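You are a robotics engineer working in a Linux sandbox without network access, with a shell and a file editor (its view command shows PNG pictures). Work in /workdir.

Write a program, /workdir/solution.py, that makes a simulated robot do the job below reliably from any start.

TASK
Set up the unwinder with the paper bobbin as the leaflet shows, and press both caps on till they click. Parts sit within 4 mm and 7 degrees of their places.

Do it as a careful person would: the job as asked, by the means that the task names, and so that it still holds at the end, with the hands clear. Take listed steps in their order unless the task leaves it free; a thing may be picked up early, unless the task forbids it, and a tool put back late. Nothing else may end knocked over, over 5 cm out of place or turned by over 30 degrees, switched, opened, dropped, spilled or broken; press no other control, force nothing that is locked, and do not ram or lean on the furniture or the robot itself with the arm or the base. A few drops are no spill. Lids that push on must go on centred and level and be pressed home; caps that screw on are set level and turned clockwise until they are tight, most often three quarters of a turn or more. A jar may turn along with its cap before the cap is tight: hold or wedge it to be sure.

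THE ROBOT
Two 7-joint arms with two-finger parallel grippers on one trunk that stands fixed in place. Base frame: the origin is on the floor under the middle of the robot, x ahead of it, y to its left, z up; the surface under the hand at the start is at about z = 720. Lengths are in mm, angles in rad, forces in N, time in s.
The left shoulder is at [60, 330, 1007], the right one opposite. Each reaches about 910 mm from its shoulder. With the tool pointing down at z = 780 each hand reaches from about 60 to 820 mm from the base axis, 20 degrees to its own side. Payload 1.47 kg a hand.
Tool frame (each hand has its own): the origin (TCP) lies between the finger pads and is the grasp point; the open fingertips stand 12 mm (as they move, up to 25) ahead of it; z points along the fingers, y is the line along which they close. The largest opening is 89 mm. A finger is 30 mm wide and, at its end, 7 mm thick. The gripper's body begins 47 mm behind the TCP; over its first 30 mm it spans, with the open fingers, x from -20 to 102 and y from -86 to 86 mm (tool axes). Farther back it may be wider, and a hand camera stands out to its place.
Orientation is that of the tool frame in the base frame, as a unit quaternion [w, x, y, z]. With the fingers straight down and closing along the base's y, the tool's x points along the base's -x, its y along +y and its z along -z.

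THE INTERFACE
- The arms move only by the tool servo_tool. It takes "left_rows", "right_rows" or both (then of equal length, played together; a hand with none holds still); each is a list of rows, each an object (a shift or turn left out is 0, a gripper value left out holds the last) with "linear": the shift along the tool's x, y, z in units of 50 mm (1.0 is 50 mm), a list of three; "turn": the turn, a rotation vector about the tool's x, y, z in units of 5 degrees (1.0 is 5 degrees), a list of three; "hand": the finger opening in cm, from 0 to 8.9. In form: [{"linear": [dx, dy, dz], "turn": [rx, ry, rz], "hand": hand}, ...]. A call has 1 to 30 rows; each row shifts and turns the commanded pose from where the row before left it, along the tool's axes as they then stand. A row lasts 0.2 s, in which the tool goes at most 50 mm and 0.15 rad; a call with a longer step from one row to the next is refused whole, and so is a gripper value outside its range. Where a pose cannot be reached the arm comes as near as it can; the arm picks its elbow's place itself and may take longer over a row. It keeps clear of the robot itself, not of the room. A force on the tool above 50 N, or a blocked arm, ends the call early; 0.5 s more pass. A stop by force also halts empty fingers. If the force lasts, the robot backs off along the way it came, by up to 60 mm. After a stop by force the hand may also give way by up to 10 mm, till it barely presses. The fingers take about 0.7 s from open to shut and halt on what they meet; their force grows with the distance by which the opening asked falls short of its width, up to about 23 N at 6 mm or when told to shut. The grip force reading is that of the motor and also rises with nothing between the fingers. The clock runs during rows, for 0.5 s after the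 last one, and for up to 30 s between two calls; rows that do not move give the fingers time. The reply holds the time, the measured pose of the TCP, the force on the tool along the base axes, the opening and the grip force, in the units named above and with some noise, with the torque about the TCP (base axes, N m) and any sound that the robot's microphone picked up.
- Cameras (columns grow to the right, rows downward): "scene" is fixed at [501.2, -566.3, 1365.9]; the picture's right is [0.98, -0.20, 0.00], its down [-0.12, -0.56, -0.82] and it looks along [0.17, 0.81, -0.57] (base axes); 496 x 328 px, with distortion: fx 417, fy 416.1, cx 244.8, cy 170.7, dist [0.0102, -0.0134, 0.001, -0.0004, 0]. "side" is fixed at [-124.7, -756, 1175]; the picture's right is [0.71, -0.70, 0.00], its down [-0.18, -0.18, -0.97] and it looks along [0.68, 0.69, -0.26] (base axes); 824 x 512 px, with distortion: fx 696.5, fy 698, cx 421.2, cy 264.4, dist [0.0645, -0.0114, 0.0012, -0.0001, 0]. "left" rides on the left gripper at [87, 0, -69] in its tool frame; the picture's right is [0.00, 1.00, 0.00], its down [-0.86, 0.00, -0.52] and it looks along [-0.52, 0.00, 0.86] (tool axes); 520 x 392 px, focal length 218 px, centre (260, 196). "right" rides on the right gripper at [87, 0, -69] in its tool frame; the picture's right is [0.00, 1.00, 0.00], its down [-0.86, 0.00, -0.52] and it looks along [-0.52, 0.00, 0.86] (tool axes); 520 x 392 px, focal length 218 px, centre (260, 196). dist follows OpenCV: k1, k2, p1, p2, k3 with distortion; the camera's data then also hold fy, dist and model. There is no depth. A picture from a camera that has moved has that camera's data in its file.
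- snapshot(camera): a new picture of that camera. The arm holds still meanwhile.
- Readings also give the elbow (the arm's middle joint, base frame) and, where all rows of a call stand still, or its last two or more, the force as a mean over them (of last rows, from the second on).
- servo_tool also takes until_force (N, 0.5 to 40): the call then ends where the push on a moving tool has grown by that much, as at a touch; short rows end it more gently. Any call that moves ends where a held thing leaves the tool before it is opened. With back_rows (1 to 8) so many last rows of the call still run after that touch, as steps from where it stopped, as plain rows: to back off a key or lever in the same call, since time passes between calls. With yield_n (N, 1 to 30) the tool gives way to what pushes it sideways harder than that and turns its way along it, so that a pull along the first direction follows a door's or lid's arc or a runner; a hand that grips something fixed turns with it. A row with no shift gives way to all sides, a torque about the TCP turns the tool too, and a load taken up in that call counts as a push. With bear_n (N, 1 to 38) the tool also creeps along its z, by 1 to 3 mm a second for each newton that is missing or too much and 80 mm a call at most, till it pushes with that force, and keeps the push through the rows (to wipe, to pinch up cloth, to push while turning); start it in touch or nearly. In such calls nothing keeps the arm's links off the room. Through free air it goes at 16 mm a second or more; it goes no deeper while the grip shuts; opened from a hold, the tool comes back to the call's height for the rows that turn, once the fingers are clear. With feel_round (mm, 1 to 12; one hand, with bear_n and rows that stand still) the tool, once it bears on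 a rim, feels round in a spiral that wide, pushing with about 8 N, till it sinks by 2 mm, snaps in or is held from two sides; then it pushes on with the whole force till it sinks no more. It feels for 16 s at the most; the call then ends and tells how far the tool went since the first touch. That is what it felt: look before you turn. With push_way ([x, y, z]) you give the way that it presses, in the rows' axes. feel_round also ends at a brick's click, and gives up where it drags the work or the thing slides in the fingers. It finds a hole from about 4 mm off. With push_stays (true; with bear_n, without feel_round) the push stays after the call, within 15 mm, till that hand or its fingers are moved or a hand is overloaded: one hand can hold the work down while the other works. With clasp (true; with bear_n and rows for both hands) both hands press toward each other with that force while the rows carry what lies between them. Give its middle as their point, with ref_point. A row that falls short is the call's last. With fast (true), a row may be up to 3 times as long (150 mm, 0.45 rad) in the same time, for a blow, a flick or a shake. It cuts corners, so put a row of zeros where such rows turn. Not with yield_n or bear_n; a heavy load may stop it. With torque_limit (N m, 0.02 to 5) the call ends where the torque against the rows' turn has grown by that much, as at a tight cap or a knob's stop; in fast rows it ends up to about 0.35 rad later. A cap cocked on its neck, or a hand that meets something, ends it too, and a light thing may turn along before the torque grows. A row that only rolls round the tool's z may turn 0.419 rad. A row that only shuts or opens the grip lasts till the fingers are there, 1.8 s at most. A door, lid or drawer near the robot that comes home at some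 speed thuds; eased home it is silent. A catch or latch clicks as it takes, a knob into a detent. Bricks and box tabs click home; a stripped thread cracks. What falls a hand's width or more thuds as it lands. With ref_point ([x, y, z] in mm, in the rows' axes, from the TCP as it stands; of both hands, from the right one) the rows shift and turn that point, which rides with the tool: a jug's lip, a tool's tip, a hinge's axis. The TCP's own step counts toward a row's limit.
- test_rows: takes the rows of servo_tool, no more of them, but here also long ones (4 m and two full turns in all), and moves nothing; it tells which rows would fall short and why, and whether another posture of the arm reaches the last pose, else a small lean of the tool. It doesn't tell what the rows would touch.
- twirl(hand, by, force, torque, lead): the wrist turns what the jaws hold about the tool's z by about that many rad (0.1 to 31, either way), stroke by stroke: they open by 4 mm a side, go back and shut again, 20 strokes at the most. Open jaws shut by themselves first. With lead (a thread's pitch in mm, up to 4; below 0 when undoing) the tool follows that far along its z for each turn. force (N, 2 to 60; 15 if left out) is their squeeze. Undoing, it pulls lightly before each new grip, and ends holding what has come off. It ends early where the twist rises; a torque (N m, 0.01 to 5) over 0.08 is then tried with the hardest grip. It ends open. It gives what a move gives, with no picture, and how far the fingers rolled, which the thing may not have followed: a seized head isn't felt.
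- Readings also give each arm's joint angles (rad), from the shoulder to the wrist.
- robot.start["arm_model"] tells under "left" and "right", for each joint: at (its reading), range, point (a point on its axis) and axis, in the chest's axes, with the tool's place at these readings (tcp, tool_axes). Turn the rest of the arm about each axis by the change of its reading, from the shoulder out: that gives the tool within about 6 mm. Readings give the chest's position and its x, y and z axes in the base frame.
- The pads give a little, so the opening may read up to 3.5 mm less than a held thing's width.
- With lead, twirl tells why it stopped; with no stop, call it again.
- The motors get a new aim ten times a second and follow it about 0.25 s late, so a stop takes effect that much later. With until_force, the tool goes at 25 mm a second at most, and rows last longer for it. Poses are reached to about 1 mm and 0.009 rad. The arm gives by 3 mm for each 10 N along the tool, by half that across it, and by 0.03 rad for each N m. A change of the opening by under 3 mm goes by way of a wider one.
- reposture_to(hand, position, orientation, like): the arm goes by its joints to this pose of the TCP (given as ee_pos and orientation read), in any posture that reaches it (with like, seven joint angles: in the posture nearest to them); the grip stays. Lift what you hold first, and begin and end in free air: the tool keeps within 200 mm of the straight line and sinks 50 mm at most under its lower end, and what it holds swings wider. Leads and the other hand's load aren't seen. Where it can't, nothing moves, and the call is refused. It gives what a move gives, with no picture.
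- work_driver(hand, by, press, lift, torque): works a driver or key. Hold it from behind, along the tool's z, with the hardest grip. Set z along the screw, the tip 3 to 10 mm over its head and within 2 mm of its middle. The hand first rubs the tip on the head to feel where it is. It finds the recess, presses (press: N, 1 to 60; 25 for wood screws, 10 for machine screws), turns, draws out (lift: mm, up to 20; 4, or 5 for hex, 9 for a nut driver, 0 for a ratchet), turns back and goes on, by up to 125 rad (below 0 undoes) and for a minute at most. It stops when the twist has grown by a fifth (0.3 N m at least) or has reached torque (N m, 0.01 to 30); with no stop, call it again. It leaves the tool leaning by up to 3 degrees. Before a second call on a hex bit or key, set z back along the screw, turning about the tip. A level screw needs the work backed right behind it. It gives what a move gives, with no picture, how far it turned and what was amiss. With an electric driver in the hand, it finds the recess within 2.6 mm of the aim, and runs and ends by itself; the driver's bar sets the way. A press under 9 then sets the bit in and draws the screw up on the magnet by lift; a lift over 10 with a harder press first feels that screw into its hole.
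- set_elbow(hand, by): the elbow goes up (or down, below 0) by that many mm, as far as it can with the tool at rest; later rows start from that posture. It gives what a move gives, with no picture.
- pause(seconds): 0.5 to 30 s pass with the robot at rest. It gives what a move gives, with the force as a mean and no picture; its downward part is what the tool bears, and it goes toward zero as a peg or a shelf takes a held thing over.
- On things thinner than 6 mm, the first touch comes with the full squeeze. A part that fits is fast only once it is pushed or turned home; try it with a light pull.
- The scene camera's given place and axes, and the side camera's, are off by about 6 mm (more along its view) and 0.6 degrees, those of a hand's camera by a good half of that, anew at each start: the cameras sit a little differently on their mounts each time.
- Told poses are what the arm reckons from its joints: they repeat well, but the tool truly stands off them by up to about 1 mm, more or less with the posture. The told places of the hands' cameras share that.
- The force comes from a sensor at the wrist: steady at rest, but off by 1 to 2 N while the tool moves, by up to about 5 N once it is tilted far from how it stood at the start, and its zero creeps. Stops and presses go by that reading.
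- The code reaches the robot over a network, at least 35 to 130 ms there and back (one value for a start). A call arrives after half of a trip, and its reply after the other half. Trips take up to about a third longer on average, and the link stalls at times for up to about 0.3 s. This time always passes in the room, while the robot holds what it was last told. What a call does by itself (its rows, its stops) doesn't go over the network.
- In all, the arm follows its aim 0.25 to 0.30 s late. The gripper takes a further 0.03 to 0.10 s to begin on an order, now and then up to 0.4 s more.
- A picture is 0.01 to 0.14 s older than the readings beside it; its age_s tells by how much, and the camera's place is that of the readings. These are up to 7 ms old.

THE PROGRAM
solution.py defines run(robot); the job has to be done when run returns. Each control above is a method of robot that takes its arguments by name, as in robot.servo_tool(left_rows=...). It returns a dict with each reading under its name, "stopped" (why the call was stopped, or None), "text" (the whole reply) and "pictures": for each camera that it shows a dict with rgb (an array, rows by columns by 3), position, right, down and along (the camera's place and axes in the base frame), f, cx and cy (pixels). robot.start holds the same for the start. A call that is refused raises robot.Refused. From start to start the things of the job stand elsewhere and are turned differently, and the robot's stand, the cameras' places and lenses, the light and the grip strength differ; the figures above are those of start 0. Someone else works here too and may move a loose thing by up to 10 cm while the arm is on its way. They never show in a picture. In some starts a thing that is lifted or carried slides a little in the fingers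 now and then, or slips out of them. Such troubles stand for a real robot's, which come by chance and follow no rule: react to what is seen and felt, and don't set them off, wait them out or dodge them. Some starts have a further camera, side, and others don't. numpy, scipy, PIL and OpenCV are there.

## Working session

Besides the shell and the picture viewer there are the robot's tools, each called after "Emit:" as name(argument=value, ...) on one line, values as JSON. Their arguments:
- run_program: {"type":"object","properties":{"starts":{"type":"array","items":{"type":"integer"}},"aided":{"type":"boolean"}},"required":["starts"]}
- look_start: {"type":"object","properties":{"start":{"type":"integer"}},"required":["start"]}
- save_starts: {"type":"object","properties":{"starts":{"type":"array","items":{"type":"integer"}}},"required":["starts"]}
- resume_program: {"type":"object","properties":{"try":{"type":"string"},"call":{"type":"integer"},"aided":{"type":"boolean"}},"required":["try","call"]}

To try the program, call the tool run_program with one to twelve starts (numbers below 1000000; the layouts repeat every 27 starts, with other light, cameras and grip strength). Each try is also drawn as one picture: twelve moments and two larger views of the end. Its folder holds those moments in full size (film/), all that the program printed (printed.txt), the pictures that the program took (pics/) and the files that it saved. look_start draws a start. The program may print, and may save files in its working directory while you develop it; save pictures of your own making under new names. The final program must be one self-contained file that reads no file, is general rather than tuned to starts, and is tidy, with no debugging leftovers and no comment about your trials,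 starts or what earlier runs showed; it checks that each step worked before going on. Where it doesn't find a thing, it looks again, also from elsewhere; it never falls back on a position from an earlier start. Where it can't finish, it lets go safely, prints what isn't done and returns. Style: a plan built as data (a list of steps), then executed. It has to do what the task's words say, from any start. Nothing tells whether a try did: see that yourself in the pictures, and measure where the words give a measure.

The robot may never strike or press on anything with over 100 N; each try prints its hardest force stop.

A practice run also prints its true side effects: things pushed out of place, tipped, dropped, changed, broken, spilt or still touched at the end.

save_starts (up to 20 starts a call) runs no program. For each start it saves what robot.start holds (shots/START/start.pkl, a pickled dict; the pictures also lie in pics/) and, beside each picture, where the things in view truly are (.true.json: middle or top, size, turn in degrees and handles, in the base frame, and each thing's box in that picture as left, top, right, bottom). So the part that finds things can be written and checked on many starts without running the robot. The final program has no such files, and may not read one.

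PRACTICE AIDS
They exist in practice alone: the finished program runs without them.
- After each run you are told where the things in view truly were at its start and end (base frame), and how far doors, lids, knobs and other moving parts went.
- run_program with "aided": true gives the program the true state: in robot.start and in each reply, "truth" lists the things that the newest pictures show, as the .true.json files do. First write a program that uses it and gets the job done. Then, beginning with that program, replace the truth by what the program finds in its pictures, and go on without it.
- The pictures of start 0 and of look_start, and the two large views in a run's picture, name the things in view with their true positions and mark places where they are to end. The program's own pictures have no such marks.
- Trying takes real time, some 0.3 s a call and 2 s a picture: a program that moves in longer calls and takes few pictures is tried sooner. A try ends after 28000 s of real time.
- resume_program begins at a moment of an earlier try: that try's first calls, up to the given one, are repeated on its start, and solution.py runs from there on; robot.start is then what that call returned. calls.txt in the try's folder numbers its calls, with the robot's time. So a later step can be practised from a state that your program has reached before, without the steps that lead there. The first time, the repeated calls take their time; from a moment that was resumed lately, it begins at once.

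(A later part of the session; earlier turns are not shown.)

```bash
cd /workdir && cat src/c_vision.py
```

```text
# ---------------------------------------------------------------- seeing

def pixels_at(image, where, how=cv2.INTER_LINEAR):
    where = np.asarray(where, np.float32)
    return cv2.remap(image, where[..., 0], where[..., 1], how, borderMode=cv2.BORDER_REPLICATE)


class View:
    """A hand camera's picture, with the tool's pose and opening at that time."""

    def __init__(self, picture, tool, width, mount=MOUNT, table_colour=None):
        self.tool, self.width, self.mount = tool, width, mount
        self.focal = picture["f"]
        self.centre = np.array([picture["cx"], picture["cy"]]) - 0.5
        self.size = np.array(picture["rgb"].shape[1::-1])
        rgb = cv2.GaussianBlur(picture["rgb"][..., :3].astype(np.float32), (0, 0), 0.6)
        self.channels = rgb @ np.array([[0.3, 0.3, 0.3], [1, -1, 0], [0.5, 0.5, -1]], np.float32).T
        log = np.log(rgb + 6)
        self.tint = np.dstack([log[..., 0] - log[..., 1], log[..., 2] - log[..., 1], log[..., 1]])
        gripper = np.zeros(rgb.shape[:2], np.uint8)
        for solid in fingers(width) + PALM:
            corners = carry(inverse(mount), solid.skin)
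            corners = self.project(corners[corners[:, 2] > 20]).round().astype(np.int32)
            cv2.fillConvexPoly(gripper, cv2.convexHull(corners), 1)
        self.free = (1 - cv2.dilate(gripper, np.ones((5, 5), np.uint8))).astype(np.float32)
        red, blue, _ = cv2.split(self.tint)
        green = (red < -0.06) & (blue < 0) & (red + blue < -0.22) & (self.free > 0)
        enough = green.sum() > 8000 or table_colour is None
        self.table_colour = np.median(self.tint[green], axis=0) if enough else table_colour
        self.maps = {"dark": np.clip(2.2 - 0.45 * np.log(rgb.mean(2) + 10), 0, 1) * 1.5}

    @property
    def camera(self):
        return self.tool @ self.mount

    def project(self, points):
        """Pixels of points given in the camera's frame."""
        return points[..., :2] / np.maximum(points[..., 2:], 1) * self.focal + self.centre

    def inside(self, where):
        return ((where > 4) & (where < self.size - 5)).all(-1)

    def at_height(self, pixel, z):
        eye = self.camera[:3, 3]
        ray = self.camera[:3, :3] @ np.r_[(pixel - self.centre) / self.focal, 1]
        return eye + ray * (z - eye[2]) / ray[2]

    def colour(self, name):
        """For each pixel, the chance that it has that colour."""
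        if name not in self.maps:
            tint = self.tint - self.table_colour
            odds = {}
            for other, (mean, spread) in COLOURS.items():
                squares = (((tint - np.float32(mean)) / np.float32(spread)) ** 2).sum(2)
                odds[other] = (1 + squares / 5) ** -4 / np.float32(np.prod(spread) ** 0.5)
            total = sum(odds.values()) + np.float32(0.005)
            for other in COLOURS:
                self.maps[other] = odds[other] / (total - odds.get(ALIKE.get(other), 0))
        return self.maps[name]

    def edges(self, where, normals, reach, colour=None, brightness=1.0):
        """How far along each normal the edge lies, and how strong it is.

        With a colour it is where that colour ends, otherwise any change, brightness counting as told.
        """
        steps = np.arange(-reach - 1, reach + 1.01, 0.25)
        lines = where[:, None] + steps[:, None] * normals[:, None]
        along = normals[:, None, ::-1] * (1, -1)
        image = self.channels if colour is None else self.colour(colour)
        profile = sum(pixels_at(image, lines + k * along, cv2.INTER_CUBIC) for k in (-1, 0, 1)) / 3
        change, steps = profile[:, 4:] - profile[:, :-4], steps[2:-2]
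        if colour is None:
            change[..., 0] *= np.reshape(brightness, (-1, 1))
            change = np.linalg.norm(change, axis=2)
        else:
            change = 50 * np.maximum(-change, 0)
        peaks = (change[:, 1:-1] >= change[:, :-2]) & (change[:, 1:-1] > change[:, 2:])
        merit = peaks * np.sqrt(change[:, 1:-1]) * np.exp(-0.5 * (steps[1:-1] / reach) ** 2)
        best, rows = merit.argmax(1) + 1, np.arange(len(where))
        before, top, after = (change[rows, best + k] for k in (-1, 0, 1))
        between = np.clip(0.5 * (before - after) / np.minimum(before - 2 * top + after, -1e-6), -1, 1)
        return steps[best] + 0.25 * between, np.where(merit.max(1) > 0, top, 0)


def outline_points(view, solid, seen, spacing):
    """Points of a solid's outline, in its own frame, and their outward normals in the picture.

    seen is the solid's pose in the camera's frame.
    """
    ends = solid.outline(inverse(seen)[:3, 3])
    flat = view.project(carry(seen, ends))
    ways = flat[:, 1] - flat[:, 0]
    lengths = np.clip(np.linalg.norm(ways, axis=1), 1e-6, 900)
    run = np.cumsum(lengths)
    marks = np.arange(spacing / 2, run[-1] if len(run) else 0, spacing)
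    i = np.searchsorted(run, marks)
    points = ends[i, 1] + ((run[i] - marks) / lengths[i])[:, None] * (ends[i, 0] - ends[i, 1])
    normals = ways[i, ::-1] * (1, -1) / np.linalg.norm(ways[i], axis=1, keepdims=True)
    outward = flat[i, 0] - flat.mean((0, 1))
    return points, normals * np.sign((outward * normals).sum(1, keepdims=True))


class Outline:
    """Some solids in one view. seen(x) gives their pose in the camera's frame for the unknowns x."""

    def __init__(self, view, solids, colour, seen, others=()):
        self.view, self.solids, self.colour, self.seen = view, solids, colour, seen
        self.screens = [(solid, inverse(view.mount)) for solid in fingers(view.width) + PALM]
        self.screens += [(solid, inverse(view.camera) @ pose) for solid, pose in others]

    def shown(self, points, screens=()):
        """Which points, given in the camera's frame, nothing hides."""
        keep = self.view.inside(self.view.project(points))
        for solid, pose in [*self.screens, *screens]:
            back = inverse(pose)
            keep &= ~solid.hides(back[:3, 3], carry(back, points), 1.0)
        return keep

    def measure(self, x, reach):
        rough, seen, found = reach > 4, self.seen(x), []
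        for solid in self.solids:
            if rough and solid.shiny:
                continue
            points, normals = outline_points(self.view, solid, seen, 2.5)
            keep = self.shown(carry(seen, points), [(other, seen) for other in self.solids if other is not solid])
            found.append(np.c_[points, normals, np.full(len(points), 0.08 if solid.shiny else 0.5)][keep])
        found = np.concatenate(found)
        return found[:, :3], found[:, 3:5], (self.colour if rough else None), found[:, 5]


class FingerOutline:
    """The open fingers in one view. seen(x) gives the tool's pose in the camera's frame."""

    def __init__(self, view, seen):
        self.view, self.seen = view, seen

    def measure(self, x, reach):
        points, along, out = finger_marks(self.view.width)
        flat, ahead, outside = (self.view.project(carry(self.seen(x), points + d)) for d in (0, along, out))
        normals = (ahead - flat)[:, ::-1] * (1, -1)
        normals *= np.sign(((outside - flat) * normals).sum(1, keepdims=True))
        return points, normals / np.linalg.norm(normals, axis=1, keepdims=True), ("dark" if reach > 3 else None), 1.0


def fit(outlines, start, spread, reaches):
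    """Changes the unknowns until the outlines lie on the pictures' edges.

    spread tells how well each is known beforehand. Gives them with the share of points that agree.
    """
    start = np.array(start, float)
    x, pull = start.copy(), (0.6 / np.array(spread, float)) ** 2
    agreeing = []
    for reach in reaches:
        slopes, misses, strengths = [], [], []
        for outline in outlines:
            points, normals, colour, brightness = outline.measure(x, reach)
            if len(points):
                flat, *moved = (outline.view.project(carry(outline.seen(x + step), points))
                                for step in np.r_[[0 * x], 0.01 * np.eye(len(x))])
                miss, strength = outline.view.edges(flat, normals, reach, colour, brightness)
                slopes.append((((np.array(moved) - flat) * normals).sum(2) / 0.01).T)
                misses.append(miss)
                strengths.append(strength)
        if sum(map(len, misses)) < 10:
            return start, 0.0
        slope, miss, strength = map(np.concatenate, (slopes, misses, strengths))
        step = np.zeros(len(x))
        for scale in (reach, reach / 2, reach / 3, reach / 4):
            weight = np.clip(strength / 8, 0, 1) ** 2 / (1 + ((miss - slope @ step) / scale) ** 2) ** 2
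            step = np.linalg.solve(slope.T @ (weight[:, None] * slope) + np.diag(pull),
                                   slope.T @ (weight * miss) - pull * (x - start))
        x = x + step
        agreeing = (np.abs(miss - slope @ step) < 0.8) & (strength > 4)
    return x, float(np.mean(agreeing))


def attitudes(part, widest=90, pitches=(0,)):
    """The yaws and pitches to try in a search for a part."""
    fine = 5 if part.radius > 40 else 9
    return [(yaw, pitch) for pitch in pitches for yaw in
            (np.arange(-widest, widest + 1, fine) if pitch == 0 else np.arange(0, 360 if pitch < 90 else 1, 3 * fine))]


def search(view, part, level, tiles, turns):
    """Likely poses of a part whose lowest point is at a level, turned by one of the (yaw, pitch) pairs.

    tiles are the middles (x, y) of the 40 mm squares to look in.
    """
    colour = cv2.GaussianBlur(view.colour(part.colour), (0, 0), 1.0)
    soft = cv2.GaussianBlur(view.channels, (0, 0), 0.8) * np.float32([0.7, 1, 1])
    back = inverse(view.camera)
    grid = np.array([(x, y, 0) for x in np.arange(-19, 20, 2.5) for y in np.arange(-19, 20, 2.5)])
    patch = cv2.blur(colour * view.free, (7, 7))
    found = []
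    for x, y in tiles:
        probes = view.project(carry(back, grid + (x, y, level + part.radius)))[None]
        if (pixels_at(patch, probes) * view.inside(probes)).max() < 0.2:
            continue
        for yaw, pitch in turns:
            pose = standing(x, y, level + part.height(pitch), yaw, pitch)
            seen = back @ pose
            spacing = (2 * part.radius + part.length) * view.focal / max(seen[2, 3], 50) / 20
            points, normals = outline_points(view, part.solid, seen, spacing)
            flat = view.project(carry(seen, points) + (grid @ back[:3, :3].T)[:, None])
            shown = view.inside(flat) * pixels_at(view.free, flat)
            inner, core = flat - 2.5 * normals, (flat + flat.mean(1, keepdims=True)) / 2
            step = np.linalg.norm(pixels_at(soft, flat - 1.7 * normals) - pixels_at(soft, flat + 1.7 * normals), axis=2)
            merit = (2 * step / (step + 12) + np.sqrt(pixels_at(colour, core) * pixels_at(colour, inner))) / 3
            merit = (merit * shown).sum(1) / np.maximum(shown.sum(1), 0.75 * len(points))
            found.append((merit.max(), shift(*grid[merit.argmax()]) @ pose))
    poses = []
    for _, pose in sorted(found, key=lambda entry: -entry[0]):
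        if len(poses) < 10 and all(apart(pose, other) > 8 or abs(pose[:3, 1] @ other[:3, 1]) < 0.94 for other in poses):
            poses.append(pose)
    return poses


def settle(views, part, pose, others=(), free=False, reaches=(3, 3, 2, 2, 1.5)):
    """The pose of a part that best fits the views near the given one, and how well it fits, up to 1.

    Unless it is free, the part only slides and turns on its level.
    """
    def moved(x):
        return shift(*pose[:3, 3] + x[:3]) @ turn(*x[3:]) @ shift(*-pose[:3, 3]) @ pose

    outlines = [Outline(view, [part.solid], part.colour, lambda x, back=inverse(view.camera): back @ moved(x), others)
                for view in views]
    x, _ = fit(outlines, np.zeros(6), (8, 8, 4, 8, 8, 15) if free else (8, 8, 0.15, 0.01, 0.01, 15), reaches)
    qualities = sorted(support(outline, x) * filled(outline, part, x) for outline in outlines)
    return moved(x), qualities[-2:][0]


def support(outline, x):
    """How well edges bear an outline out on all of its sides, up to 1."""
    points, normals, _, _ = outline.measure(x, 2)
    if len(points) < 10:
        return 0.0
    miss, strength = outline.view.edges(outline.view.project(carry(outline.seen(x), points)), normals, 2, None, 0.7)
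    agreement = strength ** 2 / (strength ** 2 + 25) * np.exp(-0.5 * (miss / 0.8) ** 2)
    main = np.linalg.eigh(normals.T @ normals)[1].T
    weights = np.clip(np.r_[main, -main] @ normals.T - 0.6, 0, 1)
    return float(np.prod((weights @ agreement + 0.03) / (weights.sum(1) + 0.2)) ** 0.35)


def filled(outline, part, x):
    """How well the colour inside a part's outline suits the part, up to 1."""
    points = carry(outline.seen(x), part.filling)
    shown = outline.shown(points)
    if shown.mean() < 0.25:
        return 0.0
    colour = pixels_at(outline.view.colour(part.colour), outline.view.project(points[shown])[None])
    return min(1.0, float(np.sqrt(colour).mean()) / 0.7)


def locate(view, part, level, tiles, turns, others=()):
    """The distinct poses in which a part may rest on a level, with their fit, the best first."""
    found = [settle([view], part, pose, others, free=abs(pose[2, 1]) > 0.1)
             for pose in search(view, part, level, tiles, turns)]
    poses = []
    for pose, quality in sorted(found, key=lambda entry: -entry[1]):
        if all(apart(pose, other) > max(25, 0.8 * part.radius) for other, _ in poses):
            poses.append((pose, quality))
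    return poses


def resting(part, pose, level):
    """The nearest pose in which a part rests on its rim or on a face."""
    x, y, _, yaw, pitch = place_of(pose)
    pitch = 90 * round(pitch / 90)
    return standing(x, y, level + part.height(pitch), yaw, pitch)


def pin_down(views, part, guesses, others):
    """A part's pose from several views and some guesses at it, and how well it fits, up to 1.

    A pose in which it rests level on the table or a tray is preferred to one that fits about as well.
    """
    found = [settle(views, part, guess, others, True, reaches) for guess in guesses
             for reaches in ((3, 3, 3, 2, 2, 1.5), (9, 6, 4, 3, 2, 2, 1.5))]
    pose, quality = max(found, key=lambda entry: entry[1])
    found = [(pose, 0.8 * quality)]
    found += [settle(views, part, resting(part, rough, level), others) for rough in (pose, guesses[0])
              for level in (TRAY, TABLE) if apart(resting(part, rough, level), rough) < 6]
    return max(found, key=lambda entry: entry[1])


def round_about(pose):
    return [pose[:2, 3] + (x, y) for x in (-20, 20) for y in (-20, 20)]


def hollowness(view, part, pose):
    """How strongly a view speaks for a cap's hole being in its +y face; below zero if it speaks against."""
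    eye = carry(inverse(pose), view.camera[:3, 3])
    rings = [[(share * part.radius * math.cos(angle), math.copysign(part.length / 2, eye[1]),
               share * part.radius * math.sin(angle)) for angle in np.arange(0, 6.2, 0.4)] for share in (0.1, 0.62)]
    shades = pixels_at(view.tint, view.project(carry(inverse(view.camera) @ pose, rings)))[..., 2]
    middle, rest = np.median(shades, axis=1)
    return float((min(rest - middle, 0.3) - 0.1) * (eye[1] / np.linalg.norm(eye)) ** 3)


def silhouette(view, solid, pose):
    flat = view.project(carry(inverse(view.camera) @ pose, solid.points))
    mask = np.zeros(view.free.shape, np.uint8)
    return cv2.fillConvexPoly(mask, cv2.convexHull(np.clip(16 * flat, -1e5, 1e5).astype(np.int32)), 1, shift=4)


def stand_guess(view):
    """The stand's rough place (x, y, z, yaw) from the largest blue patch, or None."""
    blue = view.colour("blue") * view.free
    count, _, stats, middles = cv2.connectedComponentsWithStats((blue > 0.5).astype(np.uint8))
    if count < 2 or stats[1:, 4].max() < 600:
        return None
    middle = view.at_height(middles[1 + stats[1:, 4].argmax()], TABLE + 30)
    gain = (blue - 0.4) * view.free

    def merit(place):
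        return gain[sum(silhouette(view, solid, standing(*place)) for solid in STAND_BODY) > 0].sum()

    def climb(place):
        for size in (8, 4, 2, 1):
            steps = [sign * size * axis for axis in np.eye(4)[[0, 1, 3]] for sign in (-1, 1)]
            while merit(better := max((place + step for step in steps), key=merit)) > merit(place):
                place = better
        return place

    return max((climb(np.array([middle[0] + 25, middle[1] - 20, TABLE, yaw])) for yaw in (-40, 0, 40)), key=merit)


def calibrate(views, place):
    """The stand's place and the camera's true mount from several views of the stand and the fingers."""
    outlines = []
    for view in views:
        outlines.append(FingerOutline(view, lambda x: inverse(MOUNT @ nudge(x[4:]))))
        outlines.append(Outline(view, STAND, "blue", lambda x, tool=view.tool:
                                inverse(tool @ MOUNT @ nudge(x[4:])) @ standing(*x[:4])))
    x, share = fit(outlines, np.r_[place, np.zeros(6)], (30, 30, 0.4, 10, 2, 2, 3, 0.12, 0.12, 0.12),
                   (16, 16, 12, 8, 6, 4, 3, 2, 2, 2))
    return x[:4], MOUNT @ nudge(x[4:]), share


def wall_beside(view, stand):
    """The y at which the table ends on the left of the stand, or as far as it is seen."""
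    ys = np.arange(stand[1, 3] + 100, stand[1, 3] + 800, 4)
    points = np.array([(x, y, TABLE) for y in ys for x in stand[0, 3] + np.arange(-120, 180, 10)])
    flat = view.project(carry(inverse(view.camera), points)).reshape(len(ys), -1, 2)
    green = (pixels_at(view.colour("green"), flat) * view.inside(flat)).mean(1)
    return float(ys[np.cumsum(green - 0.3).argmax()])


def refit(view, part, pose, spread, starts, others=()):
    """A part's pose near the given one, tried from several nudges of it, and how well it fits, up to 1."""
    outline = Outline(view, [part.solid], part.colour, lambda x: inverse(view.camera) @ pose @ nudge(x), others)
    found = []
    for start in starts:
        x, _ = fit([outline], start, spread, (4, 4, 3, 2, 2, 1.5))
        found.append((support(outline, x) * filled(outline, part, x), x))
    quality, x = max(found, key=lambda entry: entry[0] / (1 + np.abs(entry[1]).sum() / 100))
    return pose @ nudge(x), quality


def seen_in_hand(view, part, expected, on_faces, others):
    """The pose of a held part that may have slid from the expected one, and how well it fits, up to 1."""
    if on_faces:
        slides = [(x, 0, z, 0, 0, 0) for x in range(-18, 19, 6) for z in range(-15, 6, 5)]
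        return refit(view, part, expected, (3, 0.5, 3, 1, 0.01, 1), [np.zeros(6), *slides], others)
    tips, spread = ((-25, 0, 25), 0.3) if part.cap else ((-20, -10, 0, 10, 20), 4)
    slides = [(0, y, z, tip, 0, 0) for y in (-4, 0, 4) for z in (-9, -6, -3, 0) for tip in tips]
    seen, quality = refit(view, part, expected, (0.4, 3, 3, spread, 0.01, 1), slides, others)
    # One view tells distance poorly, and a part does not slide along its level axis.
    ray, axis = (seen - view.camera)[:3, 3], expected[:3, 1]
    return shift(*-ray * ((seen - expected)[:3, 3] @ axis) / (ray @ axis)) @ seen, quality


def is_bare(view, spot, radius):
    """Whether nothing but the table is seen round a spot (x, y)."""
    points = [(r * math.cos(a), r * math.sin(a), 0) for r in np.linspace(0, radius, 6) for a in np.arange(0, 6.3, 0.2)]
    flat = view.project(carry(inverse(view.camera) @ shift(*spot, TABLE), points))[None]
    return (pixels_at(view.colour("green") * view.free, flat) * view.inside(flat) > 0.3).mean() > 0.985
```

```bash
cd /workdir && cat src/d_arm.py src/e_plan.py
```

```text
# ---------------------------------------------------------------- the arms

DOWN = turn(x=180)


def facing(tilt, yaw=0.0):
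    """The tool's turn with the camera on the far side and the fingers tilted away from the robot."""
    return turn(z=yaw) @ turn(y=-tilt) @ DOWN


def looking(target, distance, tool_turn):
    """The tool's pose with which the camera looks at a point from that far."""
    return shift(*np.subtract(target, carry(tool_turn @ MOUNT, (0, 0, distance)))) @ tool_turn


def bearing(tool):
    """The tool's turn as a tilt away from straight down (about x and y) and a twist of the wrist."""
    axis = np.cross((0, 0, -1), tool[:3, 2])
    tilt = axis * math.degrees(math.atan2(np.linalg.norm(axis), -tool[2, 2])) / max(np.linalg.norm(axis), 1e-9)
    return np.r_[tilt[:2], place_of(turn(*-tilt) @ tool @ DOWN)[3]]


def handy(tool):
    """Whether the fingers point downward and the wrist is well short of the end of its twist."""
    return tool[2, 2] < -0.4 and abs(bearing(tool)[2]) < 140


def halfway(a, b):
    """The pose between two tool poses, on the side on which the wrist can twist from one to the other."""
    x, y, twist = (bearing(a) + bearing(b)) / 2
    return shift(*(a + b)[:3, 3] / 2) @ turn(x, y) @ turn(z=twist) @ DOWN


def raised(pose, z):
    return shift(z=max(0.0, z - pose[2, 3])) @ pose


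class Linkage:
    """An arm's joints, as the robot describes them."""

    def __init__(self, start, side):
        model = start["arm_model"][side]
        chest, tool = shift(*start["chest position"]), shift(*model["tcp"])
        chest[:3, :3] = Rotation.from_matrix(np.transpose(start["chest axes"])).as_matrix()
        tool[:3, :3] = Rotation.from_matrix(np.transpose(model["tool_axes"])).as_matrix()
        self.at, self.limits, self.tool = np.array(model["at"]), np.array(model["range"]), chest @ tool
        self.points = carry(chest, model["point"])
        self.axes = np.array(model["axis"]) @ chest[:3, :3].T

    def forward(self, joints):
        """The tool's pose and how it changes with each joint."""
        pose, points, axes = np.eye(4), [], []
        for point, axis, angle in zip(self.points, self.axes, np.degrees(joints - self.at)):
            points.append(carry(pose, point))
            axes.append(pose[:3, :3] @ axis)
            pose = pose @ shift(*point) @ turn(*axis * angle) @ shift(*-point)
        tool = pose @ self.tool
        return tool, np.c_[np.cross(axes, tool[:3, 3] - points) / 300, axes].T

    def solve(self, pose):
        """Joint angles for a pose, with the elbow up, and the arm's play there: 0 if it is out of reach."""
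        x, y, _ = pose[:3, 3] - self.points[0]
        joints = np.array([math.atan2(y, x) * self.axes[0, 2], 0.6, 0, 1.4, 0, 1.0, 0])
        low, high = self.limits.T
        for count in range(60):
            tool, slopes = self.forward(joints)
            miss = np.r_[(pose - tool)[:3, 3] / 300, tool[:3, :3] @ np.radians(turn_between(tool, pose))]
            undo = slopes.T @ np.linalg.inv(slopes @ slopes.T + (1e-4 + 0.02 * miss @ miss) * np.eye(6))
            twist = joints * (0, 0, 0.5, 0, 0.25, 0, 0.1) * (count < 40)
            change = undo @ miss - (np.eye(7) - undo @ slopes) @ twist
            joints = np.clip(joints + change / max(1, np.abs(change).max() / 0.4), low, high)
            if np.abs(change).max() < 1e-3:
                break
        if np.linalg.norm(miss) > 0.005:
            return joints, 0.0
        stretch = np.linalg.svd(slopes, compute_uv=False)[-1]
        return joints, float(min(stretch / 0.2, (joints - low).min() / 0.4, (high - joints).min() / 0.4))

    def play(self, *poses):
        """The least play at some poses, up to 1."""
        least = 1.0
        for pose in poses:
            least = min(least, self.solve(pose)[1]) if least > 0 else 0.0
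        return least


class Arm:
    """One arm with its gripper and camera. aim is the pose that it was last told to take."""

    def __init__(self, robot, side):
        self.robot, self.side = robot, side
        self.linkage = Linkage(robot.start, side)
        self.mount, self.table_colour = MOUNT, None
        self.stand = None       # the stand's pose as this arm finds it
        self.clicked = False
        self.read(robot.start)
        self.aim = self.pose

    def read(self, reply):
        w, x, y, z = reply[f"{self.side}_orientation"]
        self.pose = shift(*reply[f"{self.side}_ee_pos"])
        self.pose[:3, :3] = Rotation.from_quat([x, y, z, w]).as_matrix()
        self.force = np.array(reply[f"{self.side}_ft_force"])
        self.width = reply[f"{self.side}_gripper_width"]
        self.joints = np.array(reply[f"{self.side}_joint angles"])
        self.stopped = reply["stopped"]
        self.clicked |= any(line.startswith("heard") and ("snap" in line or "click" in line)
                            for line in reply["text"].splitlines())
        log_reply(self, reply)  #dbg

    def line(self, poses, step):
        """Poses at most a step apart on straight lines from the aim through the given ones."""
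        return [pose for start, goal in zip([self.aim, *poses], poses) for pose in between(start, goal, step)]

    def play(self, path, opening=None, **options):
        """Takes one row to each pose. Tells whether the arm got through without a stop."""
        for first in range(0, len(path), 30):
            poses = [self.aim] + path[first:first + 30]
            rows = [{"linear": ((inverse(a) @ b)[:3, 3] / 50).tolist(), "turn": (turn_between(a, b) / 5).tolist()}
                    for a, b in zip(poses, poses[1:])]
            if opening is not None and first == 0:
                rows[0]["hand"] = min(opening, OPEN) / 10
            self.read(self.robot.servo_tool(**{f"{self.side}_rows": rows}, **options))
            self.aim = self.pose if self.stopped else poses[-1]
            if self.stopped:
                if "left the tool" in self.stopped:
                    raise Lost("it slipped out of the fingers")
                return False
        return True

    def move(self, *poses, step=35.0, within=4.0, opening=None):
        """Goes through free air on straight lines and comes to rest."""
        goal = poses[-1]
        for way in (poses, [goal]):
            if not self.play(self.line(way, step) + [goal] * 2, opening):
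                raise Trouble(f"the {self.side} arm was {self.stopped}")
            if max(apart(self.pose, goal), 1.5 * np.linalg.norm(turn_between(self.pose, goal))) < within:
                return
            note('not arrived', self.pose[:3, 3] - goal[:3, 3], turn_between(self.pose, goal))  #dbg
            self.aim = self.pose
            if np.linalg.norm(self.force) > 10:
                raise Trouble(f"the {self.side} hand met something")
        if apart(self.pose, goal) > 12:
            raise Trouble(f"the {self.side} arm did not get where it was sent")

    def overhead(self, pose, z):
        """The pose raised to that height, and drawn in toward the shoulder if it is out of reach there."""
        above = raised(pose, z)
        inward = np.r_[self.linkage.points[0, :2] - pose[:2, 3], 0]
        options = [shift(*inward * share) @ above for share in np.arange(0, 0.25, 0.025)]
        return next((option for option in options if self.linkage.play(option) > 0.5), above)

    def swing(self, pose):
        """Goes by the joints to a pose high in free air, and takes the elbow-up posture there."""
        x, y, z, w = Rotation.from_matrix(pose[:3, :3]).as_quat().tolist()
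        try:
            self.read(self.robot.reposture_to(hand=self.side, position=pose[:3, 3].tolist(), orientation=[w, x, y, z],
                                              like=self.linkage.solve(pose)[0].tolist()))
        except self.robot.Refused as refusal:
            note('refused', refusal)  #dbg
            self.move(pose)
        self.aim = self.pose if self.stopped else pose
        if self.stopped:
            raise Trouble(f"the {self.side} arm was {self.stopped}")

    def feel(self, pose, force, step=1.0):
        """Creeps toward a pose. Tells whether it met that much force on the way."""
        return not self.play(self.line([pose], step) + [pose], until_force=force)

    def along(self, distance):
        """The aim, moved along the shafts."""
        return shift(*self.stand[:3, 1] * distance) @ self.aim

    def push(self, distance, force, step):
        self.feel(self.along(distance), force, step)

    def rest(self):
        self.play([self.aim] * 3)

    def grip(self, opening):
        self.play([self.aim], opening)

    def retreat(self, distance):
        self.move(self.aim @ shift(z=-distance), step=15)

    def look(self):
        picture = self.robot.snapshot(camera=self.side)
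        log_view(self, picture)  #dbg
        view = View(picture["pictures"][self.side], self.pose, self.width, self.mount, self.table_colour)
        self.table_colour = view.table_colour
        return view


# ---------------------------------------------------------------- grips
# A grip is given in the part's frame, with the tool coming from +z.

SIDEWAYS = turn(z=-90) @ DOWN
ALL_ROUND = tuple(range(0, 360, 20))


@dataclass(frozen=True, eq=False)
class Grip:
    pose: np.ndarray
    width: float
    tilts: tuple = (0,)     # the turns about the part's axis with which it may be picked, the best first
    slack: float = 12.0     # the fingers come that much wider
    floor: float = 4.0      # and keep that far above what the part lies on
    pitch: float = 0.0      # a part that is put down is let go at that pitch

    @property
    def on_faces(self):
        return abs(self.pose[1, 1]) > 0.9

    @property
    def for_flat(self):
        """Whether it is meant for a part that lies on its +y face."""
        return self.tilts is ALL_ROUND


def corner(y, z, lean, width):
    """The tool's pose astride the y axis, leaning along it, with the fingertips' leading corners at (y, z)."""
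    return shift(0, y, z) @ turn(x=lean) @ SIDEWAYS @ shift(16, 0, -fingertip(width))


def by_faces(part, clear):
    """The fingers on a part's two faces, their tips that far from its axis."""
    tilts = (25, 35, 15, 45, 5, 55, -5, -15, -25, -35)
    return Grip(shift(z=clear + fingertip(part.length)) @ DOWN, part.length, tilts, slack=20)


def by_rim(part, inset):
    """The fingers across a part's diameter, that far back from the face that goes on first."""
    grips = []
    for lean, tilt in sorted(product((0, 5, 10, 15, 20, 25), (0, 8, 15, 25)), key=lambda pair: pair[0] + 1.5 * pair[1]):
        dip = 32 * math.sin(math.radians(lean))
        depth = min(13.0, part.radius - 5 - dip - (part.radius + 13) * math.sin(math.radians(tilt)))
        if depth + dip * min(part.length / 64, 0.5) >= 2.5:
            pose = corner(part.length / 2 - inset, -depth, lean, 2 * part.radius)
            grips.append(Grip(pose, 2 * part.radius, tuple(dict.fromkeys((tilt, -tilt)))))
    return grips + from_flat(part, inset)


def from_flat(part, inset, leans=(45, 55, 35), pitch=0):
    """The fingers across the diameter of a part that lies on its face, their corners that far above the table."""
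    return [Grip(corner(part.length / 2 - inset, 0, lean, 2 * part.radius), 2 * part.radius, ALL_ROUND, floor=0.5, pitch=pitch)
            for lean in leans]


def by_wall(part, lean, side, pitch):
    """One finger on the rim of a wide part that lies on its face, and the other with its corner in the bore."""
    half = 0.27 * part.bore
    inner, slope = math.sqrt(part.bore ** 2 / 4 - half ** 2), math.radians(2 * lean)
    width = part.radius - inner
    pose = corner(half * math.sin(slope) - part.length / 2, -half * math.cos(slope), lean, width)
    return Grip(shift(x=side * (inner + width / 2 + 1)) @ pose, width, ALL_ROUND, 0.45 * part.bore, 1.0, pitch)


def for_moving(part):
    """Grips from all sides that serve to move a part that stands on its rim."""
    if part.radius > 40:
        return [by_faces(part, part.radius - 30)]
    grips = []
    for tilt, quarter in product((0, 20, 35, 50), range(4)):
        width = 2 * part.radius if quarter % 2 else part.length
        bite = (part.radius - 4) / (math.sin(math.radians(tilt)) + math.cos(math.radians(tilt)))
        pose = turn(z=90 * quarter) @ facing(tilt) @ shift(max(0, 16 - bite), 0, min(bite, 12) - fingertip(width))
        grips.append(Grip(pose, width, floor=2.0))
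    return grips


def for_raising(part):
    """Grips that serve to turn a part that lies on its face on to its rim, and others that only move it."""
    if part.radius > 40:
        return [by_wall(part, lean, side, pitch) for lean, pitch in ((45, 0), (35, 0), (60, -90)) for side in (1, -1)]
    grips = []
    for lean, pitch in ((55, 20), (45, 15)) if part.length > part.radius else ():
        back, down = 32 * math.cos(math.radians(lean)), 32 * math.sin(math.radians(lean))
        z = down - part.radius + (2.5 - (1 + back) * math.sin(math.radians(pitch))) / math.cos(math.radians(pitch))
        pose = corner(part.length / 2 - 1, z, lean, 2 * part.radius)
        grips.append(Grip(pose, 2 * part.radius, ALL_ROUND, floor=-1.0, pitch=-pitch))
    return grips + from_flat(part, 2.0, (75, 60, 45, 30), -90)


# ---------------------------------------------------------------- the plan

@dataclass(frozen=True, eq=False)
class Step:
    """Puts a part on a shaft. seat is the y, in the stand's frame, where its leading face belongs."""
    part: Part
    shaft: Shaft
    seat: float
    grips: list
    side: str               # the arm of choice, and the side of the stand where the part waits
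    short: float = 0.0      # fingers on its faces must stop that far before the seat
    regrip: Grip = None     # they go on from there with this grip; without one they push it home

    def place(self, face):
        """The part's pose in the stand's frame with its leading face at that y."""
        return shift(self.shaft.x, face - self.part.length / 2, self.shaft.z)


PLAN = [
    Step(DISC, AXLE, 0.0, [by_faces(DISC, 9.0), *from_flat(DISC, 1.5)], "left", 16.0, by_faces(DISC, 15.5)),
    Step(FLANGE, AXLE, -9.0, [by_faces(FLANGE, 28.0)], "left"),
    Step(HUB, AXLE, -18.0, by_rim(HUB, 8.0), "right"),
    Step(BOBBIN, AXLE, -18.0, [by_faces(BOBBIN, 23.0)], "right", 17.0),
    Step(FLANGE, AXLE, -63.0, [by_faces(FLANGE, 39.0)], "left", 7.0, by_faces(FLANGE, 52.0)),
    Step(AXLE_CAP, AXLE, -74.2, by_rim(AXLE_CAP, 3.0), "right"),
    Step(ROLLER, PIN, -9.4, by_rim(ROLLER, 15.0), "left"),
    Step(PIN_CAP, PIN, -72.2, by_rim(PIN_CAP, 2.0), "right"),
]
BEFORE_TIP = 7.0
HOVER = 70.0


# ---------------------------------------------------------------- finding a way

@dataclass(eq=False)
class Loose:
    """A part that is not yet put on. Unless it is known, the pose is only where it last was."""
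    part: Part
    pose: np.ndarray
    known: bool = True

    @property
    def flat(self):
        return abs(self.pose[2, 1]) > 0.7

    @property
    def floor(self):
        return min(TRAY, carry(self.pose, self.part.solid.points)[:, 2].min())


@dataclass
class Way:
    """How one arm picks a part and where it takes it: on to its shaft, or to a spot on the table."""
    arm: Arm
    thing: Loose
    place: np.ndarray           # the part's pose, turned as the grip needs it
    grip: Grip
    roll: float = 0.0           # its turn about the shaft
    spot: np.ndarray = None     # the part's pose where it is let go on the table, turned as the grip needs it
    rest: np.ndarray = None     # and the thing's pose once it has come to rest there

    @property
    def tool(self):
        return self.place @ self.grip.pose

    @property
    def opening(self):
        return self.grip.width + self.grip.slack


def choose(options):
    """Of (play, option) pairs, the first with full play, else the one with the most."""
    best = (0.0, None)
    for entry in options:
        best = max(best, entry, key=lambda entry: entry[0])
        if best[0] >= 1:
            break
    return best if best[0] > 0.2 else (0.0, None)


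class Bench:
    """What is known to stand on the bench, and the planning round it."""

    def __init__(self, stand, wall):
        self.stand, self.wall = stand, wall
        self.mounted = []       # the steps that are done
        self.loose = []
        self.tried = []         # the tool's poses at earlier picks

    def fixed(self):
        return ([(solid, self.stand) for solid in STAND]
                + [(step.part.solid, self.stand @ step.place(step.seat)) for step in self.mounted])

    def lying(self, *but):
        return [(thing.part.solid, thing.pose) for thing in self.loose if thing.known and thing not in but]

    def obstacles(self, *but):
        return self.fixed() + self.lying(*but)

    def is_vacant(self, part, pose):
        """Whether a part could be there, rather than it being something that is known already."""
        return all(solid.distance(carry(inverse(place) @ pose, part.filling)).min() > -2 for solid, place in self.obstacles())

    def in_sight(self, part, pose, eye):
        points = carry(pose, part.filling)
        hidden = [solid.hides(carry(inverse(place), eye), carry(inverse(place), points), 0)
                  for solid, place in self.obstacles() if apart(place, pose) > 8]
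        return np.any(hidden, axis=0).mean() < 0.4

    def is_open(self, arm, tool, obstacles, opening=OPEN):
        """Whether the empty hand can come down to a pose with room to spare."""
        return (lowest(tool, opening) > TABLE + 50 and arm.linkage.play(tool) > 0.5
                and all(self.room(shift(z=z) @ tool, opening, obstacles) > 20 for z in (0, 50, 100)))

    def room(self, tool, opening, obstacles):
        """How far the hand keeps from the obstacles and from the wall."""
        solids = fingers(opening) + BODY
        reach = max(carry(tool, hand_points(opening))[:, 1].max(), carry(tool, (0, 0, -250))[1] + 80)
        return min(gap(solids, tool, obstacles), self.wall - 15 - reach)

    def pick_play(self, way):
        """The arm's play at a pick, up to 1; 0 if the hand has no room there."""
        tool, obstacles = way.tool, self.obstacles(way.thing)
        hover = tool @ shift(z=-HOVER)
        if not handy(tool) or lowest(tool, way.opening) < way.thing.floor + way.grip.floor:
            return 0.0
        if any(self.room(pose, way.opening, obstacles) < 3 for pose in (tool, tool @ shift(z=-35), hover)):
            return 0.0
        if self.lift(way.thing.part, inverse(way.grip.pose), tool, way.grip.width, obstacles) is None:
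            return 0.0
        tried = sum(apart(tool, other) < 6 and np.linalg.norm(turn_between(tool, other)) < 6 for other in self.tried)
        return way.arm.linkage.play(tool, hover) * 0.6 ** tried

    def picks(self, arm, thing, grip, either_end=True):
        """The best way to pick a part with a grip, with its play."""
        ends = [standing(*place_of(thing.pose @ turn(z=half))) for half in (0, 180)[:1 + either_end]]
        ends.sort(key=lambda pose: -pose[1, 1])
        ways = [Way(arm, thing, end @ turn(y=-tilt), grip) for end in ends for tilt in grip.tilts
                if (end[2, 1] < -0.7 if grip.for_flat else not thing.flat)]
        ways.sort(key=lambda way: abs(bearing(way.tool)[2]) if grip.for_flat else 0)
        return choose((self.pick_play(way), way) for way in ways)

    def put_play(self, way, step, obstacles):
        """The arm's play along the shaft; 0 if the hand or the part has no room there."""
        grip, short = (step.regrip, 0) if step.regrip and way.grip.on_faces else (way.grip, step.short * way.grip.on_faces)
        first, last = (self.stand @ step.place(face) @ turn(y=-way.roll) for face in (step.shaft.tip - BEFORE_TIP, step.seat - short))
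        tools, opening = [first @ way.grip.pose, last @ grip.pose, last @ grip.pose @ shift(z=-30)], grip.width + 6
        if (gap([step.part.solid], first, obstacles) < 5 or lowest(tools[0], opening) < TABLE + 25
                or any(self.room(tool, opening, obstacles) < 5 for tool in tools)
                or any(self.room(tool, opening, self.fixed()) < 1 for tool in tools)):
            return 0.0
        return way.arm.linkage.play(*tools[:2])

    def direct(self, arms, step, thing):
        """A way to take a part straight to its shaft, or None."""
        def options():
            for arm, grip in product(sorted(arms, key=lambda arm: arm.side != step.side), step.grips):
                play, way = self.picks(arm, thing, grip, not step.part.cap)
                if way is not None:
                    puts = [replace(way, roll=roll) for roll in (25, 35, 15, 45, 55, 65, 75)]
                    later, way = choose((self.put_play(put, step, self.lying(thing)), put) for put in puts)
                    yield min(play, later), way

        return choose(options())[1]

    def would_serve(self, arms, step, thing, moved, pose):
        """Whether a thing would have a direct way if it, or another one, were moved to a pose."""
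        before, moved.pose = moved.pose, pose
        way = self.direct(arms, step, thing)
        moved.pose = before
        return way is not None

    def picks_to_move(self, arms, thing):
        grips = for_raising(thing.part) if thing.flat else for_moving(thing.part)
        picks = [self.picks(arm, thing, grip) for grip in grips for arm in arms]
        return [way for _, way in sorted(picks, key=lambda entry: -entry[0])[:8] if way is not None]

    def puts(self, way, spots):
        """The ways to go on from a pick to one of the spots (x, y)."""
        part, obstacles, pitch = way.thing.part, self.obstacles(way.thing), way.grip.pitch
        rolls = (25, 0) if way.grip.on_faces and part.radius > 40 else (0,)
        back = turn(z=180 if way.place[:3, 1] @ way.thing.pose[:3, 1] < 0 else 0)
        for (x, y), yaw, roll in product(spots, (0, 180, -30, 150, 30, 210, -60, 120, 60, 240, -90, 90), rolls):
            spot = standing(x, y, TABLE + part.height(pitch), yaw, pitch) @ turn(y=-roll)
            tool = spot @ way.grip.pose
            if (handy(tool) and lowest(tool, way.opening) > TABLE + 1 and gap([part.solid], spot, obstacles) > 20
                    and all(self.room(pose, way.opening, obstacles) > 20 for pose in (tool, tool @ shift(z=-70)))
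                    and way.arm.linkage.play(tool, shift(z=80) @ tool) > 0.6):
                yield replace(way, spot=spot, rest=resting(part, spot @ back, TABLE))

    def aside(self, picks, spots, serves):
        """A way to put a part down at one of the spots such that serves(its pose there) holds, or None."""
        return next((way for pick in picks for way in islice(self.puts(pick, spots), 0, 30, 3) if serves(way.rest)), None)

    def lift(self, part, held, tool, width, obstacles):
        """The way out for a part at a pick: straight up if that is free, else first back along the fingers."""
        least = min(2.0, gap([part.solid], tool @ held, obstacles) - 2)
        back = -tool[:3, 2] * (1, 1, 0.3)
        for distance in (0, 30, 60, 90):
            out = shift(*back * distance / np.linalg.norm(back)) @ tool
            if all(gap([part.solid], pose @ held, obstacles) > least and self.room(pose, width, obstacles) > 2
                   for pose in between(tool, out, 20) + between(out, shift(z=120) @ out, 20)):
                return out
        return None

    def route(self, arm, part, held, start, goal):
        """The corners of the lowest way between two tool poses on which the hand and its part keep clear."""
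        obstacles = self.obstacles()

        def at(tool, underside):
            bottom = min(carry(tool @ held, part.solid.points)[:, 2].min(), lowest(tool, arm.width))
            return arm.overhead(tool, tool[2, 3] + underside - bottom)

        def clear(tool):
            margin = min(15, 3 + min(apart(tool, start), apart(tool, goal)) / 4)
            return min(gap([part.solid], tool @ held, obstacles), self.room(tool, arm.width, obstacles)) > margin

        for underside in np.arange(TRAY + 45, TRAY + 200, 12):
            corners = [at(tool, underside) for tool in (start, halfway(start, goal), goal)]
            if all(clear(tool) for a, b in zip(corners, corners[1:]) for tool in between(a, b, 20)):
                break
        return corners
```

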